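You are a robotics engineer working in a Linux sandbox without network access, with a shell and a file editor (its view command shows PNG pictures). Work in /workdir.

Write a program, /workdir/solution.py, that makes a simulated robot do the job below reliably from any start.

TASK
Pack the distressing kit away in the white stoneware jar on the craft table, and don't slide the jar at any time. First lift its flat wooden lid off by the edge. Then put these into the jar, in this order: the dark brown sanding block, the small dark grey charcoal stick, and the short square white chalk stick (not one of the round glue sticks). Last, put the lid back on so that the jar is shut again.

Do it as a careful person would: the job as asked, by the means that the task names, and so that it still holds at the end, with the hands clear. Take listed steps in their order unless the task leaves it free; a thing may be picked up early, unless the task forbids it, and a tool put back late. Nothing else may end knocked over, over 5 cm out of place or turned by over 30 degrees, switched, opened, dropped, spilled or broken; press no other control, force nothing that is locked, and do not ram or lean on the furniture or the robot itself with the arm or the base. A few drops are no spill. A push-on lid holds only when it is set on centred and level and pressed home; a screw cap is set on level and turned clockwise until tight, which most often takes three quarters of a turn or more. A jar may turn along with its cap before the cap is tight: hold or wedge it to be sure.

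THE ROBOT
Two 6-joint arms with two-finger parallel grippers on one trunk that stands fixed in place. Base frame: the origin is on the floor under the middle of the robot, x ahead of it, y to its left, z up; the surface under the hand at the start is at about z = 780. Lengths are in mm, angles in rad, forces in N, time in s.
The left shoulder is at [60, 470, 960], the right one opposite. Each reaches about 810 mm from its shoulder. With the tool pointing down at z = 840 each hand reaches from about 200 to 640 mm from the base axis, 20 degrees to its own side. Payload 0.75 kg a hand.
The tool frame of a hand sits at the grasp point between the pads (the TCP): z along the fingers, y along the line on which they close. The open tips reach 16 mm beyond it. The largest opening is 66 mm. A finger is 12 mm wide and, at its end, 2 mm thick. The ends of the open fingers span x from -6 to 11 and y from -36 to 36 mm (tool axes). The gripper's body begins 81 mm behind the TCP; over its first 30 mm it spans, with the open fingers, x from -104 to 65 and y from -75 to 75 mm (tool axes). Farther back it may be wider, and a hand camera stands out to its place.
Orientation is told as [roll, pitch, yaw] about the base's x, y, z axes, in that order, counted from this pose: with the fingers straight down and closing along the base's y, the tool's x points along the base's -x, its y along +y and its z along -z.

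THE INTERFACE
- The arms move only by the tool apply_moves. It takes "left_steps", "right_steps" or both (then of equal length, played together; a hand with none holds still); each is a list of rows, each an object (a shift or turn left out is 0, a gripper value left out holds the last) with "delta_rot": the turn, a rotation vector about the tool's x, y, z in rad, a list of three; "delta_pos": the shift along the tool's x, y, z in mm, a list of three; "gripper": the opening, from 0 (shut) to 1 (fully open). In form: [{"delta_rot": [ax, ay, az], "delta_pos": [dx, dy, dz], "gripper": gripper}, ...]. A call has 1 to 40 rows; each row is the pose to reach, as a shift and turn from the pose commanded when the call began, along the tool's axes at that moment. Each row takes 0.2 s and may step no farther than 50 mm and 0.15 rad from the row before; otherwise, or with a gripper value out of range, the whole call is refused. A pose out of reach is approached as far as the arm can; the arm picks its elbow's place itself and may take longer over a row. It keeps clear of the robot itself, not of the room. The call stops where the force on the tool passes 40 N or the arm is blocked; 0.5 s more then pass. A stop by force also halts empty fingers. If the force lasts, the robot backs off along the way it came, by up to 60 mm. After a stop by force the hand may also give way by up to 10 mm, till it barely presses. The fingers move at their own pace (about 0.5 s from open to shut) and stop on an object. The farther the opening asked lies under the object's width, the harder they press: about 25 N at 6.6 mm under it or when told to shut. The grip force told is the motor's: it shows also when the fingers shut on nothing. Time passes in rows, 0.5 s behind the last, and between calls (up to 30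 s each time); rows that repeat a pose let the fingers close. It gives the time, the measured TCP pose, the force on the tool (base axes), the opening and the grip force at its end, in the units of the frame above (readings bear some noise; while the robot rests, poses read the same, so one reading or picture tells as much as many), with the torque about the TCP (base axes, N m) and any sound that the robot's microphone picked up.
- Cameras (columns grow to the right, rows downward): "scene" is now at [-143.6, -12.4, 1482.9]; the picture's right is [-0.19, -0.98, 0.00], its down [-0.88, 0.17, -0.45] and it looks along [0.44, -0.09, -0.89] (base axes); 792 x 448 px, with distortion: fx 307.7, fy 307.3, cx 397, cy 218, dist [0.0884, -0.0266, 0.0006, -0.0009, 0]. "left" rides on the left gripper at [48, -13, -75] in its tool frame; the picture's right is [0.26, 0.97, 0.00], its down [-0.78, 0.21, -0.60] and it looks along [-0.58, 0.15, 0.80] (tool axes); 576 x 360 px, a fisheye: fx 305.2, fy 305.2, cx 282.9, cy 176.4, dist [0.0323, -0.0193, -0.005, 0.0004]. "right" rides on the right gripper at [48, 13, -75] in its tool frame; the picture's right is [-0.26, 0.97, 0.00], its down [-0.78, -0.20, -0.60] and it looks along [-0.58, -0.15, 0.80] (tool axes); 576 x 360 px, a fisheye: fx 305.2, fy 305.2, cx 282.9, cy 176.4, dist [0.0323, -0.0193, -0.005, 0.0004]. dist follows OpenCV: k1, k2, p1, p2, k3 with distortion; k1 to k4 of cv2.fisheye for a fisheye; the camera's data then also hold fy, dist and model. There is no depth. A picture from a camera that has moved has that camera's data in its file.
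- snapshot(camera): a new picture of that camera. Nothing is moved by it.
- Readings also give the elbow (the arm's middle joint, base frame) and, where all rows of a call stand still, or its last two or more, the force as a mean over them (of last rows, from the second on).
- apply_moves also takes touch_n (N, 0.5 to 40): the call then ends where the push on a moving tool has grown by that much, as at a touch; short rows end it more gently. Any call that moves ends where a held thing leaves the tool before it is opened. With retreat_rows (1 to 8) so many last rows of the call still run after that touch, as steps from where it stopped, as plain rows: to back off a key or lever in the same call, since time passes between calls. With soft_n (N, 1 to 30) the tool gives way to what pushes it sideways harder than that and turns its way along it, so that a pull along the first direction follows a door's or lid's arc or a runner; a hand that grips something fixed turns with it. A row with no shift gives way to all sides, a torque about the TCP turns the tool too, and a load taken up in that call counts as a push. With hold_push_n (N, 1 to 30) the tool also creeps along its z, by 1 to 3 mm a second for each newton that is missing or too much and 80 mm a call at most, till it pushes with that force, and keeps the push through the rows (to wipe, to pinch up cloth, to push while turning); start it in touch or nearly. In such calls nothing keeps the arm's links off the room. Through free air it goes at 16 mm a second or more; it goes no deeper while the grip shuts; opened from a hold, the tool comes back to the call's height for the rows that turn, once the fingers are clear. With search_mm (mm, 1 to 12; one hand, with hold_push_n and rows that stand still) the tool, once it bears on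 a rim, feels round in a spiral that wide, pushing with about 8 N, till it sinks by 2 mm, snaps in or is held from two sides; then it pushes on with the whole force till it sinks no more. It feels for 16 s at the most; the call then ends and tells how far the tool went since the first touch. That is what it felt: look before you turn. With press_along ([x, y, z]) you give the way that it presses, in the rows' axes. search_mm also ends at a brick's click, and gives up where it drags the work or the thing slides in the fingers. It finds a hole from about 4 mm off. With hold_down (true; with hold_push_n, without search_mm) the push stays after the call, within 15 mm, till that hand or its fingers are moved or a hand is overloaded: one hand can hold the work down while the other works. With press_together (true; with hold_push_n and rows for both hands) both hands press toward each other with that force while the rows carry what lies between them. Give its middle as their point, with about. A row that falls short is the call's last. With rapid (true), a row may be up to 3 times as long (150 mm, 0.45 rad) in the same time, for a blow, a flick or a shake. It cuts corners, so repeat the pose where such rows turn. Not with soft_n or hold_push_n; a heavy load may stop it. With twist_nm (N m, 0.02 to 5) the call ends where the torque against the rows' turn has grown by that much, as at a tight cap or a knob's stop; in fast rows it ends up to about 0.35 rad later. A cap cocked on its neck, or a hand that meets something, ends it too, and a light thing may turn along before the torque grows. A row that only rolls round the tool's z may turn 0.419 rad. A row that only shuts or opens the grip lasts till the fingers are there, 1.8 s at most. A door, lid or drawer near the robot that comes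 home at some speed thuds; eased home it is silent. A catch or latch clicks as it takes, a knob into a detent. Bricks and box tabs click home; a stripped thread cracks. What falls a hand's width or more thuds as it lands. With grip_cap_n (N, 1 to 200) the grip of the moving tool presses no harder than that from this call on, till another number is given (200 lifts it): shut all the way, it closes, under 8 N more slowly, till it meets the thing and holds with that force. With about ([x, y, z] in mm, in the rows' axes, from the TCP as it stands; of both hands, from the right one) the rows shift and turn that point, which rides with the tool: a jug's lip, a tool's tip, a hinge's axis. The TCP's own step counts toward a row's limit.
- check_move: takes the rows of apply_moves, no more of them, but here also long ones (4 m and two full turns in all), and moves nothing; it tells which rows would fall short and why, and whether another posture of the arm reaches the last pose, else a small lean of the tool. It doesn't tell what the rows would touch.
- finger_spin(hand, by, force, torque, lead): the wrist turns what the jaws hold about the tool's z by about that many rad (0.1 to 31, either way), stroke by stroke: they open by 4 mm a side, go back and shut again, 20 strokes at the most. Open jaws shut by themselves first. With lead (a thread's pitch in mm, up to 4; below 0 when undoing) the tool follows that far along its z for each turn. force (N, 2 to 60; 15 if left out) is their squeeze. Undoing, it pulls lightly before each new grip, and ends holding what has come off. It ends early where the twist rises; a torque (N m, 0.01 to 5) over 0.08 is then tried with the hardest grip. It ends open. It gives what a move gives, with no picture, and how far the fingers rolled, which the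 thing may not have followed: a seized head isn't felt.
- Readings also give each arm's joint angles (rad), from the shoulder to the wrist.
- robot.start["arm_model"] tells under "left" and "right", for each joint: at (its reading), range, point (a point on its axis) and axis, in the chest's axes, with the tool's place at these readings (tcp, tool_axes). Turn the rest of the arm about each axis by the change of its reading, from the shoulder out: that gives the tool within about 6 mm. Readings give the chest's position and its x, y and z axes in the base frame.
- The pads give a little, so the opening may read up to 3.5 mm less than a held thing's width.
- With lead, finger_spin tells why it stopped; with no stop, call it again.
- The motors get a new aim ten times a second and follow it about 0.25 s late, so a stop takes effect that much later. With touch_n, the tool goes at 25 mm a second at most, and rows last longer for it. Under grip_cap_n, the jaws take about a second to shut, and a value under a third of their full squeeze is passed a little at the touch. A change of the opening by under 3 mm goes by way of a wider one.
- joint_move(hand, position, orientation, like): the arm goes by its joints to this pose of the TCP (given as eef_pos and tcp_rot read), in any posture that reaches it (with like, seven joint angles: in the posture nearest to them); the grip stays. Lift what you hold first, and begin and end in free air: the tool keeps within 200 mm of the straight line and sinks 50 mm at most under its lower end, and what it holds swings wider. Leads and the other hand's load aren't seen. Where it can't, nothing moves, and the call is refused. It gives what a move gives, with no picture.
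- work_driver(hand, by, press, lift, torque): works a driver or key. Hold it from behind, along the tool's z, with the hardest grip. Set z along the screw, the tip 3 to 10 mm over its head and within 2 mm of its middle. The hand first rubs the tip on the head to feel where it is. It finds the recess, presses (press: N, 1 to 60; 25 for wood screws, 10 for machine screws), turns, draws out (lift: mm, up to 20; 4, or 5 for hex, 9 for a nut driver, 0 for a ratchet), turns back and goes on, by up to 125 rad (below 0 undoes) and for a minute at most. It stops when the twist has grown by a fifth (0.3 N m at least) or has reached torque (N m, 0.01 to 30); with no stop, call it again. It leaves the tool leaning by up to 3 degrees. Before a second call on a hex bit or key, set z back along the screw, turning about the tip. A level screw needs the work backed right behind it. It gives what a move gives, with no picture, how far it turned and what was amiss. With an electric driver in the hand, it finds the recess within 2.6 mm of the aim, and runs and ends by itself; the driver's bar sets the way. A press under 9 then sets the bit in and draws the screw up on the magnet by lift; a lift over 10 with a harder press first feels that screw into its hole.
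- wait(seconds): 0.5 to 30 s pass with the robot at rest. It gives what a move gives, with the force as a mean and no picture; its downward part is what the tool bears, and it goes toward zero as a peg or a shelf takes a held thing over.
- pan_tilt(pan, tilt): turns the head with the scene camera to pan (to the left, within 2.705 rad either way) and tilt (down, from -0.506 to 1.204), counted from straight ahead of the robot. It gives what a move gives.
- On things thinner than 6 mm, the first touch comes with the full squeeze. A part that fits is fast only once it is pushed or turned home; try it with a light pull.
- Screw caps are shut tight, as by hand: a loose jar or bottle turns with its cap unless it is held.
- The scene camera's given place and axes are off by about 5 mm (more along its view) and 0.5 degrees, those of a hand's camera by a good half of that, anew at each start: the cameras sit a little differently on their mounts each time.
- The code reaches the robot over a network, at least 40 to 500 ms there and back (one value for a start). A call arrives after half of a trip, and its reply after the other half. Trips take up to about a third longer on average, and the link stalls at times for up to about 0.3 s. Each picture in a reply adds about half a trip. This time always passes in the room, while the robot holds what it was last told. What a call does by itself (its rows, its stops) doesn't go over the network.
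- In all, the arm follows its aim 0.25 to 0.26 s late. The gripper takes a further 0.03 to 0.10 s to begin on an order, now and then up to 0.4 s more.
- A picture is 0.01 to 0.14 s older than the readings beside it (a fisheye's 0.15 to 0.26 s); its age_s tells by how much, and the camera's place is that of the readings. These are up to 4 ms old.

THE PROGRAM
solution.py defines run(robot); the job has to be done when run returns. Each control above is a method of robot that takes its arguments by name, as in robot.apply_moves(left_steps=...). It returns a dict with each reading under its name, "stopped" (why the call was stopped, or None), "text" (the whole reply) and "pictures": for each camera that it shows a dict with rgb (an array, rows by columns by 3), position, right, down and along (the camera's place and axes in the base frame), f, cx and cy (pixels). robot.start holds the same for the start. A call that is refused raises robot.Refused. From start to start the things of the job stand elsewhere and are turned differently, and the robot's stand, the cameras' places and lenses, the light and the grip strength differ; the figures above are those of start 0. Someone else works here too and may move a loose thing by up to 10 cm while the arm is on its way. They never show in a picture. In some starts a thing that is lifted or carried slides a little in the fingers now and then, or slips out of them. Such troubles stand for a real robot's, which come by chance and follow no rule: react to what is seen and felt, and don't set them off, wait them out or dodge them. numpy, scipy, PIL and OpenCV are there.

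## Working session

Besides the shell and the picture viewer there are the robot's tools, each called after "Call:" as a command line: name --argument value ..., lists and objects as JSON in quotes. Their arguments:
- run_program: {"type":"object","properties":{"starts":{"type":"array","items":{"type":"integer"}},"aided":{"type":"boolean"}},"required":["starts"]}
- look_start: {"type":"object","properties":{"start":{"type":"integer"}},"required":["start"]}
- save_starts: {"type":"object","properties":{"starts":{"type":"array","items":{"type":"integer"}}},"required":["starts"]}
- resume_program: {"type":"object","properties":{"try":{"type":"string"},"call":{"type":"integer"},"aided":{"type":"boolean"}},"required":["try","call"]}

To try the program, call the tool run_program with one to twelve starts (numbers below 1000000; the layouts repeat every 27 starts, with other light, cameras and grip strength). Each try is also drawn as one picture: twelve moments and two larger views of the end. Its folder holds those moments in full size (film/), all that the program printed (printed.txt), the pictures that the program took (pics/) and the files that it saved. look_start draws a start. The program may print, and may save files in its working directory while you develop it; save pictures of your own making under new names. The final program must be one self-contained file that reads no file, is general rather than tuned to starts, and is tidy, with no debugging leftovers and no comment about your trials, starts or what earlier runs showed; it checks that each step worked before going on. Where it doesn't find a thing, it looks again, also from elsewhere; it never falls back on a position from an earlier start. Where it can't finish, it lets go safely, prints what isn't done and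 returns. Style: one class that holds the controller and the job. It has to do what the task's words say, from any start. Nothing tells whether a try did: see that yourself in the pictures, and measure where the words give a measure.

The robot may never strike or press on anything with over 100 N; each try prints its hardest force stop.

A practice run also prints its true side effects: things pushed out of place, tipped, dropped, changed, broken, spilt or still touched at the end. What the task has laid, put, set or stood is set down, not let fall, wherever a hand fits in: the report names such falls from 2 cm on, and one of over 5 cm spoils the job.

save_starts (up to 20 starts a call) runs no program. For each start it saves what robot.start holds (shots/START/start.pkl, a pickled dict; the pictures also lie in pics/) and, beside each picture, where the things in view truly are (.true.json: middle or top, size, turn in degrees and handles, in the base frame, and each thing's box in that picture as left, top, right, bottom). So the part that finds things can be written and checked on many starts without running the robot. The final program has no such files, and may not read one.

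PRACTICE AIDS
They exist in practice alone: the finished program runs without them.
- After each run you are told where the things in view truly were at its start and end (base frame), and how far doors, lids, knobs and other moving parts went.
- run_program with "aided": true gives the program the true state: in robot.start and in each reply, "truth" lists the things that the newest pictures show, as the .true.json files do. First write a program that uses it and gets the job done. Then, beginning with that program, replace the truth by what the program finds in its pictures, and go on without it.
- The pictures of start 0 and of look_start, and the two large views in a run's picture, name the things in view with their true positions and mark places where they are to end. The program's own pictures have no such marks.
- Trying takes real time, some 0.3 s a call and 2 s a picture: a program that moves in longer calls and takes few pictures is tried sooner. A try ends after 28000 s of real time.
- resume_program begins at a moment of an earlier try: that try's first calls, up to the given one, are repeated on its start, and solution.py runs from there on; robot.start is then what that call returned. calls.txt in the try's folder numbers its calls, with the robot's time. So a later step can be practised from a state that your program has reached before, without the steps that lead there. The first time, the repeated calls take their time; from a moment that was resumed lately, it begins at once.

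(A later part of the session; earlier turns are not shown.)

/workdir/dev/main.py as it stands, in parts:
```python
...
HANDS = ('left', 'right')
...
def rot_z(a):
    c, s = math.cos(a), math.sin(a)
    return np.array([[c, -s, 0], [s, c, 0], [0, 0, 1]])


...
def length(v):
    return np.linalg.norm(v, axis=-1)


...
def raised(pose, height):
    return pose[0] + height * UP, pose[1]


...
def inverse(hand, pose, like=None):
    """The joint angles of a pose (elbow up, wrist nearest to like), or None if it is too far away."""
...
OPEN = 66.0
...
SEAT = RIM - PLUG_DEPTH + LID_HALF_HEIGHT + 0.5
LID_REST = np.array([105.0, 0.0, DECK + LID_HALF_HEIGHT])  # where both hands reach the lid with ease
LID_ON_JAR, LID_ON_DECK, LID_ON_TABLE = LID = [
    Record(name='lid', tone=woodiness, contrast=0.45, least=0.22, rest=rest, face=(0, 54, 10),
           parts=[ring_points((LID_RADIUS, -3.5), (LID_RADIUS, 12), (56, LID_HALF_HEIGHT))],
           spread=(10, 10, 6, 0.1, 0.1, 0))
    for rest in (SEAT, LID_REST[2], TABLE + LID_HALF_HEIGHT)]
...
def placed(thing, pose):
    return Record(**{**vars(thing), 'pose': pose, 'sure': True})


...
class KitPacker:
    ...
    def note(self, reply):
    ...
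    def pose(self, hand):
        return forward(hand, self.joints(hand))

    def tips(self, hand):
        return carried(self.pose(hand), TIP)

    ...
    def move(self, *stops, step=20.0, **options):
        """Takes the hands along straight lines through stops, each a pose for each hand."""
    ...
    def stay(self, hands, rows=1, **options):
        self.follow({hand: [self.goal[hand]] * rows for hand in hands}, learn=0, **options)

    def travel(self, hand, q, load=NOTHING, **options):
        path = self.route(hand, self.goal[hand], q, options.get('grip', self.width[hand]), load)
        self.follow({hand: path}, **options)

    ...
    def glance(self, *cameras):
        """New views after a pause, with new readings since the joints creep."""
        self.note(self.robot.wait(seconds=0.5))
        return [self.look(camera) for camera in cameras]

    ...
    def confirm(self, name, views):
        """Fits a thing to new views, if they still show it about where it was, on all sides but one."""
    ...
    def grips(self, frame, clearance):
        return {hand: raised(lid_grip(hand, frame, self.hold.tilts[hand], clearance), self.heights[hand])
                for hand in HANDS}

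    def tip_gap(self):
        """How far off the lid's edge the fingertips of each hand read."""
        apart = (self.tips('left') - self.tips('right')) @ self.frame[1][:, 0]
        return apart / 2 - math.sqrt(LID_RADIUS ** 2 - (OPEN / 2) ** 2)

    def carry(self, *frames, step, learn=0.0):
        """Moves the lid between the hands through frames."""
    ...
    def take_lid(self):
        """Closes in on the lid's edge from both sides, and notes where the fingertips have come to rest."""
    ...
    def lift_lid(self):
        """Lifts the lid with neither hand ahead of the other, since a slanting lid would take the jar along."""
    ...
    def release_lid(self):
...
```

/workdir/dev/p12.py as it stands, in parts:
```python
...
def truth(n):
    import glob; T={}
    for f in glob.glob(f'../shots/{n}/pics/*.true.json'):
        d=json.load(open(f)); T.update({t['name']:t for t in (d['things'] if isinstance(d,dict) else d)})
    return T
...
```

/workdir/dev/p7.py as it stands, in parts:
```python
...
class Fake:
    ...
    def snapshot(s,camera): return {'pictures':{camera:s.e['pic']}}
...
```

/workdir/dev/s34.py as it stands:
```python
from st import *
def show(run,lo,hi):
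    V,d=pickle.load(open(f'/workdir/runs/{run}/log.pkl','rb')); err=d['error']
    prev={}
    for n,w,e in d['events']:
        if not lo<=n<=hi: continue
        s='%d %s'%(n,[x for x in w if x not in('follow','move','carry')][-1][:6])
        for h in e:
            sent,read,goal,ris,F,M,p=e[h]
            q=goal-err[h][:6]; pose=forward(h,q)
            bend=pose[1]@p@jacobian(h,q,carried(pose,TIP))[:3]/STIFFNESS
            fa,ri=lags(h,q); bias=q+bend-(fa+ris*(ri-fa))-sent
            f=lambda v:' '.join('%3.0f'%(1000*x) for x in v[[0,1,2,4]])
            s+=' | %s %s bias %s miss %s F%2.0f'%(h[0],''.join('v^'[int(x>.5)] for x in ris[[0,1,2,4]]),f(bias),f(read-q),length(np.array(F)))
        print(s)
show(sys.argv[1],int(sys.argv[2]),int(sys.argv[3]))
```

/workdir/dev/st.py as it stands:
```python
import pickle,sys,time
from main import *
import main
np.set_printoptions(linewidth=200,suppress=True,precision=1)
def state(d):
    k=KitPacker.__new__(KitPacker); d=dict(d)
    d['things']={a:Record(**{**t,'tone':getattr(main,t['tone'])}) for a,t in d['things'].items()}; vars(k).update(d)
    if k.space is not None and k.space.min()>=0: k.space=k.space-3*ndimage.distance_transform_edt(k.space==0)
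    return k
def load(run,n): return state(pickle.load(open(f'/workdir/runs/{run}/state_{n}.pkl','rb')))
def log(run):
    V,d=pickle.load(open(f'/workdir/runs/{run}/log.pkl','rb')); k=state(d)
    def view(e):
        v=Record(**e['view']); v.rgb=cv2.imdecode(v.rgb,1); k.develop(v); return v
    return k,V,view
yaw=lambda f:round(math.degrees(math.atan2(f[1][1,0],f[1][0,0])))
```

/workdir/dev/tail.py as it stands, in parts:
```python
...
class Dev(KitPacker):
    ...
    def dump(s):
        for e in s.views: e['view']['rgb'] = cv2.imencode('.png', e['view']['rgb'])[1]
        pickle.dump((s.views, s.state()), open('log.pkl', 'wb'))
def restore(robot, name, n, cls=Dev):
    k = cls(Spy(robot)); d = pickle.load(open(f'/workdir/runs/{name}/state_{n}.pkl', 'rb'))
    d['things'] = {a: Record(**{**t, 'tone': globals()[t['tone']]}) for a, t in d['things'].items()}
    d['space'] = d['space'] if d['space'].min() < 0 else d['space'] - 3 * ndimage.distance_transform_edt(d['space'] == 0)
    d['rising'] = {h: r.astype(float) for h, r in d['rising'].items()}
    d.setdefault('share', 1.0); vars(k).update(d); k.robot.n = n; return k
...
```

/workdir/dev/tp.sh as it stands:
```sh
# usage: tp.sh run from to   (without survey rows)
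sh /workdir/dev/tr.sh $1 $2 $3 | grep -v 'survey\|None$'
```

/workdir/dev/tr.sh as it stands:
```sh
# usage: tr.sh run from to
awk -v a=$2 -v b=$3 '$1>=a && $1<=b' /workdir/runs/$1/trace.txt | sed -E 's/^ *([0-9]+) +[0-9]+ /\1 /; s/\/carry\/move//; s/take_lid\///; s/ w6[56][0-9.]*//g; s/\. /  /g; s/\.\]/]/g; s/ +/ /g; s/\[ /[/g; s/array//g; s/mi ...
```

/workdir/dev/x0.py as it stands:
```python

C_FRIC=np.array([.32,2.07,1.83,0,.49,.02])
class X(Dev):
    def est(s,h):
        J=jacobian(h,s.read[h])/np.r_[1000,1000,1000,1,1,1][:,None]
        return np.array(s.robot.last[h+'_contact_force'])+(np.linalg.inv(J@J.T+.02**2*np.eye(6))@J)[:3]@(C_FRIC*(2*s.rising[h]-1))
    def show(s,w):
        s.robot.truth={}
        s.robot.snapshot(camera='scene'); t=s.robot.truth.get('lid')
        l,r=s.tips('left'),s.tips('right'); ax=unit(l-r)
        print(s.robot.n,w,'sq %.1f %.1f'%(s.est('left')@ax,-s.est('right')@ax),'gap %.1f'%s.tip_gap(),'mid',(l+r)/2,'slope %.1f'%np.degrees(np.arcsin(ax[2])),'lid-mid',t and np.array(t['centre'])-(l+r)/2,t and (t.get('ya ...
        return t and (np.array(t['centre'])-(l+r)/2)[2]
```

Call:
resume_program --try "053_start1005" --call 286 --aided true

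```text
start 1005: the program ran to its end; ended at 711 s after 51 calls; force stops 0; side effects: stoneware jar/cap is still touched; picture: runs/057_start1005/film.png
truly, at the start (base frame, mm): stoneware jar middle [478.0, 55.0, 841.0], turned -18.0 degrees; sanding block middle [362.0, -51.0, 792.0], turned -179.0 degrees; charcoal stick middle [635.0, -79.0, 783.0], turned 63.0 degrees; square chalk stick middle [334.0, 34.0, 785.0], turned 98.0 degrees; lid middle [478.0, 55.0, 906.0], turned -18.0 degrees; dried paint chip middle [358.0, 162.0, 781.0], turned -90.0 degrees; stained wooden star middle [518.0, 245.0, 783.0], turned -90.0 degrees; red wooden star middle [538.0, 176.0, 783.0], turned -65.0 degrees; burlap strip middle [480.0, 350.0, 781.0]; sandpaper middle [512.0, -155.0, 781.0]; cream wooden star middle [597.0, 232.0, 783.0], turned -40.0 degrees; plastic wrapper middle [602.0, 47.0, 781.0]; gingham ribbon middle [480.0, 440.0, 780.0]
truly, at the end (base frame, mm): stoneware jar middle [480.0, 55.0, 841.0], turned -17.0 degrees; lid middle [481.0, 58.0, 916.0], turned -12.0 degrees; red wooden star middle [538.0, 176.0, 783.0], turned -65.0 degrees; old brown brush middle [611.0, -13.0, 784.0], turned 2.0 degrees; plastic wrapper middle [602.0, 47.0, 781.0]; stained wooden star middle [518.0, 245.0, 783.0], turned -90.0 degrees; sandpaper middle [512.0, -155.0, 781.0]; dried paint chip middle [358.0, 162.0, 781.0], turned -90.0 degrees; cream wooden star middle [597.0, 232.0, 783.0], turned -40.0 degrees; palette dish middle [704.0, 43.0, 789.0], turned -90.0 degrees; white cap middle [730.0, -89.0, 873.0], turned -70.0 degrees; burlap strip middle [480.0, 350.0, 781.0]; lime lid middle [722.0, -169.0, 914.0], turned -90.0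 degrees; rinse jar middle [722.0, -169.0, 849.0], turned -90.0 degrees; gingham ribbon middle [480.0, 440.0, 780.0]; wicker basket with handle middle [447.0, -426.0, 857.0], turned -73.0 degrees
truly, parts that move: glue gun trigger slides from 0 (shut) to 11 (open) mm: -0 at the start, -0 to -0 on the way, -0 at the end
7.8] slope 16.4 lid-mid [-5.7 -1.3 -2.8] (24.0, 17)
        | l off  16  18   7  15 F [-8.  1.  6.] | r off -33  12  25  -3 F [ -4. -28.  -4.]
315 (0.375, 0.5) sq 17.4 17.6 gap 0.0 mid [296.9  29.2 943.6] slope 5.7 lid-mid [-5.9 -1.2 -2.6] (12.0, 6)
        | l off  -6   1  30  10 F [-16.  26.  -1.] | r off -32   6  24  -3 F [ -8. -27.  -1.]
317 (0.625, 0.75) sq 16.9 18.4 gap 0.3 mid [391.5  45.5 942.5] slope 7.7 lid-mid [-5.5 -1.5 -2.5] (-1.0, 9)
        | l off -26   1  29  -1 F [-16.  24.  -0.] | r off -29  10  31  -7 F [-13. -28.  -0.]
319 (0.875, 1) sq 14.6 20.1 gap 0.1 mid [486.7  61.6 943.6] slope 9.0 lid-mid [-5.7 -2.6 -2.6] (-13.0, 10)
        | l off -35  -1  20  -7 F [-18.  22.  -1.] | r off -25  15  24   6 F [-22. -29.  -2.]
321 11.5 sq 13.5 16.8 gap 0.3 mid [487.4  61.7 943. ] slope 8.4 lid-mid [-5.4 -2.7 -2. ] (-13.0, 10)
        | l off -34   5  14  -3 F [-17.  21.  -1.] | r off -23  15  21   5 F [-20. -26.  -2.]
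323 0.25 sq 12.9 6.1 gap 0.3 mid [487.8  61.7 943.1] slope 8.4 lid-mid [-4.8 -1.7 -2.1] (-13.0, 10)
        | l off -35   6  10  -0 F [-10.  17.   1.] | r off -23  15  16   4 F [ -4. -14.   1.]
325 0.5 sq 13.8 8.3 gap 0.4 mid [488.1  61.8 943.1] slope 8.4 lid-mid [-5.1 -1.8 -2.1] (-13.0, 10)
        | l off -35   6   7   2 F [-12.  18.  -0.] | r off -23  15  13   2 F [ -2. -13.   1.]
327 0.75 sq 14.6 7.0 gap 0.2 mid [488.2  61.8 943.1] slope 8.6 lid-mid [-5.2 -1.8 -3.1] (-13.0, 10)
        | l off -35   7   2   5 F [-9. 17.  1.] | r off -23  16  10  -0 F [ 3. -8.  4.]
329 1 sq 12.9 18.5 gap 0.3 mid [487.8  61.7 942.8] slope 8.9 lid-mid [-4.8 -1.7 -3.8] (-13.0, 10)
        | l off -34   7  -2   8 F [-2. 13.  4.] | r off -23  16   7   3 F [ -7. -14.  -0.]
331 (5, 21, 0.17) sq 12.7 11.2 gap 0.3 mid [487.7  61.  939.7] slope 8.5 lid-mid [-5.7 -2.  -3.7] (-12.0, 9)
        | l off -34   3   0   8 F [ 8. 10.  9.] | r off -24   9  11   1 F [ 3. -8.  4.]
333 (5, 15, 0.17) sq 12.9 13.7 gap 0.5 mid [487.4  61.1 931.4] slope 9.6 lid-mid [-5.4 -1.1 -4.4] (-12.0, 10)
        | l off -34   5  -1  11 F [ 6. 11.  7.] | r off -25  13   8   3 F [  2. -11.   4.]
335 (4.5, 9, 0.17) sq 12.1 9.5 gap 0.5 mid [488.1  61.1 927. ] slope 8.2 lid-mid [-6.1 -2.1 -4. ] (-12.0, 8)
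        | l off -35   9  -8  15 F [ 6. 10.  7.] | r off -25  11   3   3 F [ 4. -7.  5.]
337 (4, 4.5, 0.17) sq 13.1 11.1 gap 0.4 mid [486.8  59.5 920. ] slope 9.6 lid-mid [-5.8 -1.5 -4. ] (-12.0, 10)
        | l off -40   6   1   7 F [ 7. 12.  7.] | r off -26  13   8   0 F [ 4. -9.  5.]
```

```bash
cd /workdir/dev && cat > x3.py <<'E'

def run(robot):
    k=restore(robot,'053_start1005',286,X); h='left'
    def line(w):
        L=k.robot.last
        print(w,'off',' '.join('%5.1f'%(1000*x) for x in (k.read[h]-k.sent[h])),'F',np.array(L[h+'_contact_force']),'j2',L[h+'_joint angles'][2],'elb',L[h+'_elbow'])
    k.move({h:raised(k.pose(h),30)}); k.move({h:raised(k.pose(h),-10)}); line('moved')
    zero=[{'delta_pos':[0,0,0]}]
    for i in range(5): k.note(k.robot.apply_moves(left_steps=zero)); line('zero')
    for i in range(3): k.note(k.robot.wait(seconds=.5)); line('wait')
    for i in range(8):
        k.note(k.robot.apply_moves(left_steps=[{'delta_pos':[0,0.05*(-1)**i,0]}])); line('tiny')
    print(k.robot.last['text'])
E
cat main.py tail.py x0.py x3.py > ../solution.py
```

```text
(no output)
```

Call:
resume_program --try "053_start1005" --call 286 --aided true

```text
start 1005: the program ran to its end; ended at 656 s after 18 calls; force stops 0; side effects: stoneware jar/cap is still touched; picture: runs/058_start1005/film.png
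truly, at the start (base frame, mm): stoneware jar middle [478.0, 55.0, 841.0], turned -18.0 degrees; sanding block middle [362.0, -51.0, 792.0], turned -179.0 degrees; charcoal stick middle [635.0, -79.0, 783.0], turned 63.0 degrees; square chalk stick middle [334.0, 34.0, 785.0], turned 98.0 degrees; lid middle [478.0, 55.0, 906.0], turned -18.0 degrees; dried paint chip middle [358.0, 162.0, 781.0], turned -90.0 degrees; stained wooden star middle [518.0, 245.0, 783.0], turned -90.0 degrees; red wooden star middle [538.0, 176.0, 783.0], turned -65.0 degrees; burlap strip middle [480.0, 350.0, 781.0]; sandpaper middle [512.0, -155.0, 781.0]; cream wooden star middle [597.0, 232.0, 783.0], turned -40.0 degrees; plastic wrapper middle [602.0, 47.0, 781.0]; gingham ribbon middle [480.0, 440.0, 780.0]
truly, at the end (base frame, mm): stoneware jar middle [480.0, 55.0, 841.0], turned -17.0 degrees; sanding block middle [482.0, 56.0, 796.0], turned 137.0 degrees; charcoal stick middle [501.0, 83.0, 802.0], turned 41.0 degrees; square chalk stick middle [494.0, 56.0, 813.0], turned -45.0 degrees; plastic wrapper middle [602.0, 47.0, 781.0]; red wooden star middle [538.0, 176.0, 783.0], turned -65.0 degrees; old brown brush middle [611.0, -13.0, 784.0], turned 2.0 degrees; dried paint chip middle [358.0, 162.0, 781.0], turned -90.0 degrees; stained wooden star middle [518.0, 245.0, 783.0], turned -90.0 degrees; cream wooden star middle [597.0, 232.0, 783.0], turned -40.0 degrees; sandpaper middle [512.0, -155.0, 781.0]; palette dish middle [704.0, 43.0, 789.0], turned -90.0 degrees; white cap middle [730.0, -89.0, 873.0], turned -70.0 degrees; sealer bottle middle [730.0, -89.0, 830.0], turned -70.0 degrees; lime lid middle [722.0, -169.0, 914.0], turned -90.0 degrees; wicker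 basket with handle middle [447.0, -426.0, 857.0], turned -73.0 degrees
moved off   0.7  18.5 -12.1   3.9  12.9  -3.8 F [ 8.2 -6.6  8.3] j2 0.0 elb [233.3, 309.0, 1158.1]
zero off   0.6  18.2 -10.5   3.4  12.0  -3.9 F [ 6.9 -6.7  7.1] j2 0.0 elb [233.3, 309.0, 1158.1]
zero off   0.6  18.1  -9.4   3.4  10.1  -3.9 F [ 7.9 -6.9  7.1] j2 0.0 elb [233.3, 309.0, 1158.1]
zero off   0.5  18.9 -10.6   3.5  11.4  -3.9 F [ 6.5 -5.7  6.7] j2 0.0 elb [233.3, 309.0, 1158.1]
zero off   0.9  19.1  -9.7   3.4  11.4  -3.6 F [ 5.2 -6.   6.4] j2 0.0 elb [233.3, 309.0, 1158.1]
zero off   0.8  18.8  -8.7   3.4  10.7  -3.7 F [ 4.7 -3.9  6.5] j2 0.0 elb [233.3, 309.0, 1158.1]
wait off   0.9  19.5  -9.5   2.4  11.8  -3.3 F [ 3.2 -3.7  5.2] j2 0.0 elb [233.3, 309.0, 1158.1]
wait off   0.8  19.2  -7.5   2.4  10.6  -3.4 F [ 3.3 -3.2  3.1] j2 0.0 elb [233.3, 309.0, 1158.1]
wait off   1.0  19.5  -7.8   2.3  10.5  -3.3 F [ 2.5 -2.3  4.4] j2 0.0 elb [233.3, 309.0, 1158.1]
tiny off   0.9  19.3  -7.0   2.4  10.0  -3.4 F [ 6.8 -6.5  5.7] j2 0.0 elb [233.3, 309.0, 1158.1]
tiny off   0.9  19.8  -6.7   2.4  10.6  -3.4 F [ 5.7 -5.2  5. ] j2 0.0 elb [233.3, 309.0, 1158.1]
tiny off   0.7  19.9  -6.5   2.4   8.9  -3.6 F [ 9.9 -9.8  8.2] j2 0.0 elb [233.3, 309.0, 1158.1]
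tiny off   0.7  20.4  -5.2   2.4   8.0  -3.7 F [ 8.7 -7.9  7.5] j2 0.0 elb [233.3, 309.0, 1158.1]
tiny off   0.8  20.9  -5.3   2.4   8.7  -3.5 F [ 7.1 -6.5  6.4] j2 0.0 elb [233.3, 309.0, 1158.1]
tiny off   0.8  20.4  -0.4   2.2   6.1  -2.6 F [ 11.3 -10.4   7.4] j2 0.0 elb [233.3, 309.0, 1158.1]
tiny off  -0.3  20.2   0.8   2.2   5.3  -2.7 F [10.5 -9.9  6.5] j2 0.0 elb [233.3, 309.0, 1158.1]
tiny off  -0.5  20.1   1.7   2.3   6.4  -2.8 F [ 9.4 -9.1  6.7] j2 0.0 elb [233.3, 309.0, 1158.1]
time_s: 655.4
left_eef_pos: [486.4, 59.3, 987.0]
left_tcp_rot: [-0.066, -0.293, -0.712]
left_contact_force: [9.4, -9.1, 6.7]
left_wrist_torque: [0.29, 0.34, -0.05]
left_width: 0.2
left_gripper_force: 3.7
left_joint angles: [0.747, 0.681, 0.0, 0.819, 0.058, 1.349, 0.019]
left_elbow: [233.3, 309.0, 1158.1]
right_eef_pos: [273.2, -406.4, 1096.7]
right_tcp_rot: [-0.024, 0.024, 0.307]
right_contact_force: [-0.2, 0.6, 0.6]
right_wrist_torque: [-0.02, 0.0, -0.03]
right_width: 0.0
right_gripper_force: 22.8
right_joint angles: [0.312, -0.426, 0.0, 1.869, -0.024, 1.726, 0.0]
right_elbow: [-5.3, -489.9, 1257.6]
left joints allow a turn about the tool's z of: [2.967, -2.967]
chest position: [0.0, -0.0, 959.9]
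chest axes: [[1.0, 0.0, 0.0], [0.0, 1.0, 0.0], [0.0, 0.0, 1.0]]
head pan, tilt: [0.0, 0.848]
```

```bash
cd /workdir; cat runs/058*/printed.txt | cut -c1-200
```

```text
moved off   0.7  18.5 -12.1   3.9  12.9  -3.8 F [ 8.2 -6.6  8.3] j2 0.0 elb [233.3, 309.0, 1158.1]
zero off   0.6  18.2 -10.5   3.4  12.0  -3.9 F [ 6.9 -6.7  7.1] j2 0.0 elb [233.3, 309.0, 1158.1]
zero off   0.6  18.1  -9.4   3.4  10.1  -3.9 F [ 7.9 -6.9  7.1] j2 0.0 elb [233.3, 309.0, 1158.1]
zero off   0.5  18.9 -10.6   3.5  11.4  -3.9 F [ 6.5 -5.7  6.7] j2 0.0 elb [233.3, 309.0, 1158.1]
zero off   0.9  19.1  -9.7   3.4  11.4  -3.6 F [ 5.2 -6.   6.4] j2 0.0 elb [233.3, 309.0, 1158.1]
zero off   0.8  18.8  -8.7   3.4  10.7  -3.7 F [ 4.7 -3.9  6.5] j2 0.0 elb [233.3, 309.0, 1158.1]
wait off   0.9  19.5  -9.5   2.4  11.8  -3.3 F [ 3.2 -3.7  5.2] j2 0.0 elb [233.3, 309.0, 1158.1]
wait off   0.8  19.2  -7.5   2.4  10.6  -3.4 F [ 3.3 -3.2  3.1] j2 0.0 elb [233.3, 309.0, 1158.1]
wait off   1.0  19.5  -7.8   2.3  10.5  -3.3 F [ 2.5 -2.3  4.4] j2 0.0 elb [233.3, 309.0, 1158.1]
tiny off   0.9  19.3  -7.0   2.4  10.0  -3.4 F [ 6.8 -6.5  5.7] j2 0.0 elb [233.3, 309.0, 1158.1]
tiny off   0.9  19.8  -6.7   2.4  10.6  -3.4 F [ 5.7 -5.2  5. ] j2 0.0 elb [233.3, 309.0, 1158.1]
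tiny off   0.7  19.9  -6.5   2.4   8.9  -3.6 F [ 9.9 -9.8  8.2] j2 0.0 elb [233.3, 309.0, 1158.1]
tiny off   0.7  20.4  -5.2   2.4   8.0  -3.7 F [ 8.7 -7.9  7.5] j2 0.0 elb [233.3, 309.0, 1158.1]
tiny off   0.8  20.9  -5.3   2.4   8.7  -3.5 F [ 7.1 -6.5  6.4] j2 0.0 elb [233.3, 309.0, 1158.1]
tiny off   0.8  20.4  -0.4   2.2   6.1  -2.6 F [ 11.3 -10.4   7.4] j2 0.0 elb [233.3, 309.0, 1158.1]
tiny off  -0.3  20.2   0.8   2.2   5.3  -2.7 F [10.5 -9.9  6.5] j2 0.0 elb [233.3, 309.0, 1158.1]
tiny off  -0.5  20.1   1.7   2.3   6.4  -2.8 F [ 9.4 -9.1  6.7] j2 0.0 elb [233.3, 309.0, 1158.1]
time_s: 655.4
left_eef_pos: [486.4, 59.3, 987.0]
left_tcp_rot: [-0.066, -0.293, -0.712]
left_contact_force: [9.4, -9.1, 6.7]
left_wrist_torque: [0.29, 0.34, -0.05]
left_width: 0.2
left_gripper_force: 3.7
left_joint angles: [0.747, 0.681, 0.0, 0.819, 0.058, 1.349, 0.019]
left_elbow: [233.3, 309.0, 1158.1]
right_eef_pos: [273.2, -406.4, 1096.7]
right_tcp_rot: [-0.024, 0.024, 0.307]
right_contact_force: [-0.2, 0.6, 0.6]
right_wrist_torque: [-0.02, 0.0, -0.03]
right_width: 0.0
right_gripper_force: 22.8
right_joint angles: [0.312, -0.426, 0.0, 1.869, -0.024, 1.726, 0.0]
right_elbow: [-5.3, -489.9, 1257.6]
left joints allow a turn about the tool's z of: [2.967, -2.967]
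chest position: [0.0, -0.0, 959.9]
chest axes: [[1.0, 0.0, 0.0], [0.0, 1.0, 0.0], [0.0, 0.0, 1.0]]
head pan, tilt: [0.0, 0.848]
```

```bash
cd /workdir/dev && cat > x4.py <<'E'

def drop(s):
    s.robot.truth={}; s.robot.snapshot(camera='scene'); t=s.robot.truth.get('lid')
    return t['centre'][2]-(s.tips('left')+s.tips('right'))[2]/2 if t else -99
def shuttle(k,force,step,n):
    a=np.array([60.,0,862]),rot_z(2.2); b=np.array([160.,10,862]),rot_z(1.9); c=raised(a,25)
    k.force=force; out=[drop(k)]
    for i in range(n):
        for f in (b,raised(b,12),raised(b,4),raised(a,4),c,raised(a,4)):
            k.reading=0; k.carry(f,step=step); out.append(drop(k))
            if out[-1]<-8: break
        if out[-1]<-8: break
    print(force,step,' '.join('%.0f'%x for x in out))
def run(robot):
    k=restore(robot,*STATE,X)
    try:
        k.seat = np.r_[(k.things['jar'].pose[0]+k.seat_shift)[:2], SEAT]
        for force,step in SETTINGS:
            k.hold=Record(start=(LID_REST,rot_z(2.2)),tilts={'left':.72,'right':.94})
            k.things['lid']=placed(LID_ON_DECK,k.things['lid'].pose)
            for hand, pose in k.grips(raised(k.hold.start, 55), 20).items(): k.travel(hand, inverse(hand, pose), grip=OPEN)
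            k.confirm('lid',k.glance(*HANDS)); k.frame=np.r_[k.things['lid'].pose[0][:2],LID_REST[2]],k.hold.start[1]
            k.take_lid(); k.lift_lid(); shuttle(k,force,step,2)
            k.force=12
            for z in (15,5,-1): k.carry(raised(k.hold.start,z),step=6)
            k.release_lid(); k.things['lid']=placed(LID_ON_DECK,k.hold.start)
    except InterruptedError as e: print(e)
    finally: k.dump()
STATE='053_start1005',286
SETTINGS=[(14,12),(9,5),(9,12),(6,12)]
E
cat main.py tail.py x0.py x4.py > ../solution.py
```

```text
(no output)
```

Call:
resume_program --try "053_start1005" --call 286 --aided true

```text
start 1005: the program ran to its end; ended at 756 s after 83 calls; force stops 0; side effects: stoneware jar/cap is still touched; picture: runs/059_start1005/film.png
truly, at the start (base frame, mm): stoneware jar middle [478.0, 55.0, 841.0], turned -18.0 degrees; sanding block middle [362.0, -51.0, 792.0], turned -179.0 degrees; charcoal stick middle [635.0, -79.0, 783.0], turned 63.0 degrees; square chalk stick middle [334.0, 34.0, 785.0], turned 98.0 degrees; lid middle [478.0, 55.0, 906.0], turned -18.0 degrees; dried paint chip middle [358.0, 162.0, 781.0], turned -90.0 degrees; stained wooden star middle [518.0, 245.0, 783.0], turned -90.0 degrees; red wooden star middle [538.0, 176.0, 783.0], turned -65.0 degrees; burlap strip middle [480.0, 350.0, 781.0]; sandpaper middle [512.0, -155.0, 781.0]; cream wooden star middle [597.0, 232.0, 783.0], turned -40.0 degrees; plastic wrapper middle [602.0, 47.0, 781.0]; gingham ribbon middle [480.0, 440.0, 780.0]
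truly, at the end (base frame, mm): stoneware jar middle [480.0, 55.0, 841.0], turned -17.0 degrees; lid middle [158.0, 8.0, 847.0], turned 21.0 degrees; dried paint chip middle [358.0, 162.0, 781.0], turned -90.0 degrees; sandpaper middle [512.0, -155.0, 781.0]
truly, parts that move: glue gun trigger slides from 0 (shut) to 11 (open) mm: -0 at the start, -0 to -0 on the way, -0 at the end
14 12 -1 -1 -1 -1 -2 -2 -2 -2 -2 -2 -2 -2 -2
9 5 -1 -1 -33
the lid slipped from the hands
```

```bash
cd /workdir/dev && python3 s34.py 059_start1005 300 372 | grep -v "creep\|squeez\|lift_l"; sh tp.sh 059_start1005 358 370
```

```text
312 shuttl | l vv^v bias   8   6   3  -6 miss   1 -15 -12   6 F 9 | r vv^v bias  -1  -6  -1  -2 miss  -8  15  -1  -3 F22
314 shuttl | l vvv^ bias   8   6  -2  -6 miss  -7 -15  -2  -6 F14 | r vvvv bias  -1  -6  -2  -2 miss  -6  11   0  -2 F21
316 shuttl | l v^^v bias   8  -1   3  -6 miss  -7   1  -2   1 F19 | r v^^^ bias  -1  -1  -1  -4 miss  -7  -3  -1  -2 F19
318 shuttl | l ^^v^ bias  -1  -1  -2  -6 miss   7   2   3   6 F25 | r ^^v^ bias -13  -1  -2  -4 miss   1  -1   2   1 F25
320 shuttl | l ^vv^ bias  -1   6  -2  -6 miss   8  -9   4   3 F19 | r ^vv^ bias -13  -6  -2  -4 miss   3   7   2  -1 F22
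322 shuttl | l ^^^v bias  -1  -1   3  -6 miss   9   1  -2   1 F20 | r ^^^v bias -13  -1  -1  -2 miss   7  -5   1  -0 F21
324 shuttl | l vv^v bias   8   6   3  -6 miss  -2  -4  -2   0 F 9 | r v^vv bias  -1  -1  -2  -2 miss  -5   3  -0  -2 F30
326 shuttl | l vvv^ bias   8   6  -2  -6 miss  -8  -9  -0  -4 F15 | r vvvv bias  -1  -6  -2  -2 miss  -5   7  -2  -2 F20
328 shuttl | l v^^v bias   8  -1   3  -6 miss  -8  -1  -4  -1 F17 | r v^^^ bias  -1  -1  -1  -4 miss  -8  -5   1  -1 F17
330 shuttl | l ^^v^ bias  -1  -1  -2  -6 miss   1   2   8  -6 F26 | r ^^v^ bias -13  -1  -2  -4 miss   1  -5  -1  -0 F26
332 shuttl | l ^vv^ bias  -1   6  -2  -6 miss   8  -6   6   1 F19 | r ^vv^ bias -13  -6  -2  -4 miss   5   4  -1  -2 F21
334 shuttl | l ^^^v bias  -1  -1   3  -6 miss   9   6   2   1 F19 | r ^^^v bias -13  -1  -1  -2 miss   6  -1  -7   2 F21
358 lift_lid | l [79.9 36.5 850.4] m[-0.8 -1.2 -0.1] b-0.52 F18 e2.20 | r [136.4 -38.3 851.6] m[0.2 0.3 0.1] b-0.32 F19 e2.16
359 lift_lid | l [80.1 36.3 852.1] m[-0.5 -1.3 0.1] b-0.57 F19 e2.20 | r [136.6 -38.1 853.3] m[0.5 0.5 0.3] b-0.32 F19 e2.15
360 lift_lid | l [80.6 37.5 853.8] m[-0.1 -0.1 -0.3] b-0.59 F19 e2.20 | r [136.8 -37.7 856.6] m[0.6 0.9 1.7] b-0.24 F19 e2.15
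361 lift_lid | l [80.7 38 855.5] m[0.1 0.3 -1.1] b-0.64 F18 e2.20 | r [137.2 -36.9 859.5] m[1.1 1.7 2 ] b-0.20 F17 e2.15
362 lift_lid | l [80.5 36.9 858.9] m[-0.2 -0.8 -0.6] b-0.71 F19 e2.19 | r [136.8 -38.1 860.5] m[0.7 0.5 0 ] b-0.24 F17 e2.15
363 lift_lid | l [80.4 37 862.9] m[-0.2 -0.6 0.4] b-0.67 F17 e2.19 | r [137.2 -38 863.7] m[1 0.6 0.2] b-0.26 F17 e2.15
365 shuttle | l [147.7 53.2 866.8] m[2.9 -1.5 2.8] b-0.40 F8 e2.34 | r [179.5 -34.9 864.5] m[4.2 -0.3 -0.5] b-0.14 F16 e2.23
367 shuttle | l [148.7 51.4 883.7] m[3.9 -3.3 7.6] b-0.19 F5 e2.32 | r [172.1 -33.7 876.2] m[-3.1 0.9 -0.8] b-0.23 F10 e2.23
369 carry/move | l [87.9 35.3 868.7] m[10.7 -2.8 5.2] b0.71 F13 e2.19 | r [115.9 -36 868.6] m[-16.8 2.2 4.1] b0.94 F14 e2.16Traceback (most recent call last):
  File "/workdir/dev/s34.py", line 16, in <module>
    show(sys.argv[1],int(sys.argv[2]),int(sys.argv[3]))
    ~~~~^^^^^^^^^^^^^^^^^^^^^^^^^^^^^^^^^^^^^^^^^^^^^^^
  File "/workdir/dev/s34.py", line 7, in show
    s='%d %s'%(n,[x for x in w if x not in('follow','move','carry')][-1][:6])
                 ~~~~~~~~~~~~~~~~~~~~~~~~~~~~~~~~~~~~~~~~~~~~~~~~~~~^^^^
IndexError: list index out of range
```

```bash
cd /workdir/dev && python3 - <<'E'
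s=open('x4.py').read()
s=s.replace("print(force,step,' '.join('%.0f'%x for x in out))","print(force,step,' '.join('%.0f'%x for x in out),k.width,'gap %.1f'%k.tip_gap())")
s=s.replace("k.take_lid(); k.lift_lid(); shuttle(k,force,step,2)","""k.take_lid(); k.lift_lid()
            if cap: k.stay(HANDS,6,grip=0,grip_cap_n=cap); print('closed',k.width,'gap %.1f'%k.tip_gap(),k.robot.last['left_gripper_force'])
            shuttle(k,force,step,2)""")
s=s.replace("k.release_lid(); k.things","k.stay(HANDS,2,grip=OPEN); k.release_lid(); k.things")
s=s.replace("for force,step in SETTINGS","for force,step,cap in SETTINGS").replace("[(14,12),(9,5),(9,12),(6,12)]","[(9,12,8),(6,12,8),(3,12,8)]")
open('x5.py','w').write(s)
E
cat main.py tail.py x0.py x5.py > ../solution.py
```

```text
(no output)
```

Call:
resume_program --try "053_start1005" --call 286 --aided true

```text
start 1005: the program ran to its end; ended at 872 s after 170 calls; force stops 0; side effects: stoneware jar/cap is still touched; picture: runs/060_start1005/film.png
truly, at the start (base frame, mm): stoneware jar middle [478.0, 55.0, 841.0], turned -18.0 degrees; sanding block middle [362.0, -51.0, 792.0], turned -179.0 degrees; charcoal stick middle [635.0, -79.0, 783.0], turned 63.0 degrees; square chalk stick middle [334.0, 34.0, 785.0], turned 98.0 degrees; lid middle [478.0, 55.0, 906.0], turned -18.0 degrees; dried paint chip middle [358.0, 162.0, 781.0], turned -90.0 degrees; stained wooden star middle [518.0, 245.0, 783.0], turned -90.0 degrees; red wooden star middle [538.0, 176.0, 783.0], turned -65.0 degrees; burlap strip middle [480.0, 350.0, 781.0]; sandpaper middle [512.0, -155.0, 781.0]; cream wooden star middle [597.0, 232.0, 783.0], turned -40.0 degrees; plastic wrapper middle [602.0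, 47.0, 781.0]; gingham ribbon middle [480.0, 440.0, 780.0]
truly, at the end (base frame, mm): stoneware jar middle [480.0, 55.0, 841.0], turned -17.0 degrees; lid middle [122.0, 16.0, 847.0], turned -9.0 degrees; dried paint chip middle [358.0, 162.0, 781.0], turned -90.0 degrees; sandpaper middle [512.0, -155.0, 781.0]
truly, parts that move: glue gun trigger slides from 0 (shut) to 11 (open) mm: -0 at the start, -0 to -0 on the way, -0 at the end
closed {'left': 65.3, 'right': 65.3} gap 0.0 6.4
9 12 -1 -1 -1 -2 -3 -2 -3 -3 -2 -2 -3 -2 -3 {'left': 58.2, 'right': 49.3} gap 3.8
closed {'left': 64.9, 'right': 64.8} gap 0.2 5.9
6 12 -3 -3 -3 -4 -4 -4 -4 -4 -4 -5 -4 -5 -5 {'left': 53.3, 'right': 0.1} gap 7.9
closed {'left': 65.6, 'right': 65.3} gap 0.2 7.5
3 12 -2 -4 -3 -4 -5 -6 -6 -6 -5 -6 -6 -6 -5 {'left': 0.1, 'right': 35.2} gap 9.5
```

```bash
cd /workdir/dev && cat > s35.py <<'E'
from st import *
R=pickle.load(open('ev.pkl','rb'))
for run in R:
    o=[]
    for n,w,e in R[run]['events']:
        if 'ferry_lid' in w and 'shut_jar' in w:
            h=max(HANDS,key=lambda h:length(np.array(e[h][4])))
            o.append('%s e%.2f/%.2f p%4.1f F%2.0f'%(h[0],e['left'][1][2],e['right'][1][2],length(e[h][6]),length(np.array(e[h][4]))))
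    print(run[:3],run[9:].rjust(4),'L%2d'%(int(run[9:])%27),' | '.join(o[1:]))
E
python3 s35.py
```

```text
047   72 L18 l e2.09/1.75 p11.5 F20 | r e1.67/1.47 p 9.0 F25
047   75 L21 l e1.99/1.75 p11.5 F26 | r e1.46/1.49 p 9.0 F26
047   76 L22 l e1.97/1.72 p11.5 F29 | r e1.51/1.43 p 9.0 F27
047   77 L23 r e2.12/1.69 p11.5 F30 | r e1.64/1.45 p 9.0 F29
047   79 L25 r e1.62/1.79 p11.5 F32 | r e1.54/1.41 p 9.0 F36
047   80 L26 r e2.07/1.71 p11.5 F30 | r e1.52/1.46 p 9.0 F29
048  100 L19 r e1.97/1.65 p11.5 F28 | r e1.29/1.24 p 9.0 F32
048  120 L12 r e1.69/1.83 p11.5 F32 | r e1.45/1.41 p 9.0 F33
048   86 L 5 r e1.68/1.71 p11.5 F32 | r e1.41/1.22 p 9.0 F37
048   90 L 9 r e1.72/1.80 p11.5 F30 | r e1.45/1.48 p 9.0 F32
048   94 L13 
048   96 L15 r e2.01/1.78 p11.5 F28 | r e1.49/1.51 p 9.0 F26
048   97 L16 l e2.06/1.73 p11.5 F29 | r e1.60/1.47 p 9.0 F29
048   98 L17 r e1.70/1.84 p11.5 F30 | r e1.45/1.55 p 9.0 F33
049  121 L13 r e1.61/1.72 p11.5 F35 | r e1.47/1.18 p 9.0 F37
049  123 L15 r e2.01/1.78 p11.5 F24 | r e1.49/1.51 p 9.0 F26
049  127 L19 r e1.96/1.65 p11.5 F28 | r e1.28/1.25 p 9.0 F26
049  148 L13 r e1.61/1.73 p11.5 F34 | r e1.47/1.19 p 9.0 F38
049  150 L15 r e2.01/1.78 p11.5 F29 | r e1.49/1.51 p 9.0 F29
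049  175 L13 r e1.61/1.72 p11.5 F35 | r e1.47/1.20 p 9.0 F38 | l e1.46/1.29 p11.5 F25 | l e1.48/1.29 p11.5 F24 | l e1.49/1.30 p11.5 F23
051  113 L 5 r e1.74/1.80 p 9.0 F26 | r e1.61/1.58 p 9.0 F32 | r e1.41/1.24 p 7.2 F31
051  133 L25 r e1.64/1.83 p 9.0 F27 | r e1.61/1.71 p 9.0 F29 | r e1.54/1.40 p 9.0 F31
051  136 L 1 l e2.13/1.74 p 9.0 F24 | r e1.94/1.62 p 9.0 F22 | r e1.52/1.44 p 9.0 F30
051  177 L15 r e2.08/1.85 p 9.0 F23 | r e1.87/1.71 p 9.0 F25 | r e1.49/1.51 p 9.0 F27
051  202 L13 r e1.62/1.80 p 9.0 F26 | r e1.58/1.62 p 9.0 F29 | r e1.48/1.20 p 9.0 F36
051  229 L13 r e1.63/1.79 p 9.0 F28 | r e1.57/1.61 p 9.0 F32 | r e1.47/1.19 p 7.5 F30
053 1005 L 6 l e2.10/1.81 p 9.0 F23 | r e1.77/1.61 p 9.0 F19
053 1006 L 7 r e1.76/1.90 p 9.0 F25 | r e1.67/1.69 p 9.0 F30 | r e1.51/1.36 p 9.0 F34
```

```bash
cd /workdir; ls; ls dev; cat dev/build.sh; wc -l dev/part*.py dev/main.py
```

```text
dev
pics
runs
shots
solution.py
start0
C_027_start0.pkl
C_027_start2.pkl
C_027_start6.pkl
C_029_start13.pkl
C_029_start32.pkl
C_029_start34.pkl
C_029_start36.pkl
C_029_start39.pkl
C_029_start42.pkl
C_029_start44.pkl
C_029_start46.pkl
C_029_start47.pkl
C_029_start51.pkl
F.pkl
F2.pkl
V_108.pkl
V_109.pkl
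V_110.pkl
V_111.pkl
V_112.pkl
V_113.pkl
V_114.pkl
V_115.pkl
V_116.pkl
__pycache__
a.txt
b.txt
ba.py
ba2.py
ba3.py
build.sh
cache.py
cal.py
cal_005_start0.pkl
cal_005_start4.pkl
ctl.py
e1.py
e10.py
e2.py
e3.py
e4.py
e5.py
e6.py
e7.py
e8.py
e9.py
ed.py
ev.pkl
f1.py
f2.py
f3.py
f4.py
f5.py
f6.py
f7.py
f8.py
final_v1.py
fing.py
geo.py
grid.py
k1.py
k2.py
k3.py
lib.py
m0.png
m1.png
m2.png
m_005_start0.pkl
m_005_start4.pkl
main.py
mont.py
o1.txt
o2.txt
old
p1.py
p10.py
p11.py
p12.py
p13.py
p14.py
p15.py
p16.py
p17.py
p18.py
p19.py
p2.py
p20.py
p21.py
p22.py
p3.py
p4.py
p5.py
p6.py
p7.py
p8.py
p9.py
p_005_start0.pkl
p_005_start4.pkl
part1.py
part2.py
part3.py
part4.py
pk.py
plot.py
prep.py
q_00.png
q_01.png
q_02.png
q_03.png
q_04.png
q_05.png
q_06.png
q_07.png
q_08.png
q_09.png
q_10.png
q_11.png
q_12.png
q_13.png
q_14.png
q_15.png
q_16.png
q_17.png
q_18.png
q_19.png
q_20.png
q_21.png
q_22.png
q_23.png
q_24.png
q_25.png
q_26.png
r1.py
r2.py
r3.py
s1.py
s10.py
s11.py
s12.py
s13.py
s14.py
s15.py
s16.py
s17.py
s18.py
s19.py
s2.py
s20.py
s21.py
s22.py
s23.py
s24.py
s25.py
s26.py
s3.py
s30.py
s31.py
s32.py
s33.py
s34.py
s35.py
s4.py
s5.py
s6.py
s7.py
s8.py
s9.py
see.py
shape.py
show.py
sm.py
st.py
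summ.py
sv.py
sv_108.pkl
sv_109.pkl
sv_110.pkl
sv_111.pkl
sv_112.pkl
sv_113.pkl
sv_114.pkl
sv_115.pkl
sv_116.pkl
t1.py
t2.py
t3.py
t4.py
t5.py
t6.py
t7.py
t8.py
tail.py
tp.sh
tr.sh
v.png
v0.png
w_108.pkl
w_109.pkl
w_110.pkl
w_111.pkl
w_112.pkl
w_113.pkl
w_114.pkl
w_115.pkl
w_116.pkl
x0.py
x1.py
x2.py
x3.py
x4.py
x5.py
cd /workdir/dev; cat part1.py part2.py part3.py part4.py > main.py; cat main.py tail.py > ../solution.py; python3 -m pyflakes main.py 2>/dev/null; python3 -c "import main"
   345 dev/part1.py
   261 dev/part2.py
   540 dev/part3.py
   329 dev/part4.py
  1475 dev/main.py
  2950 total
```

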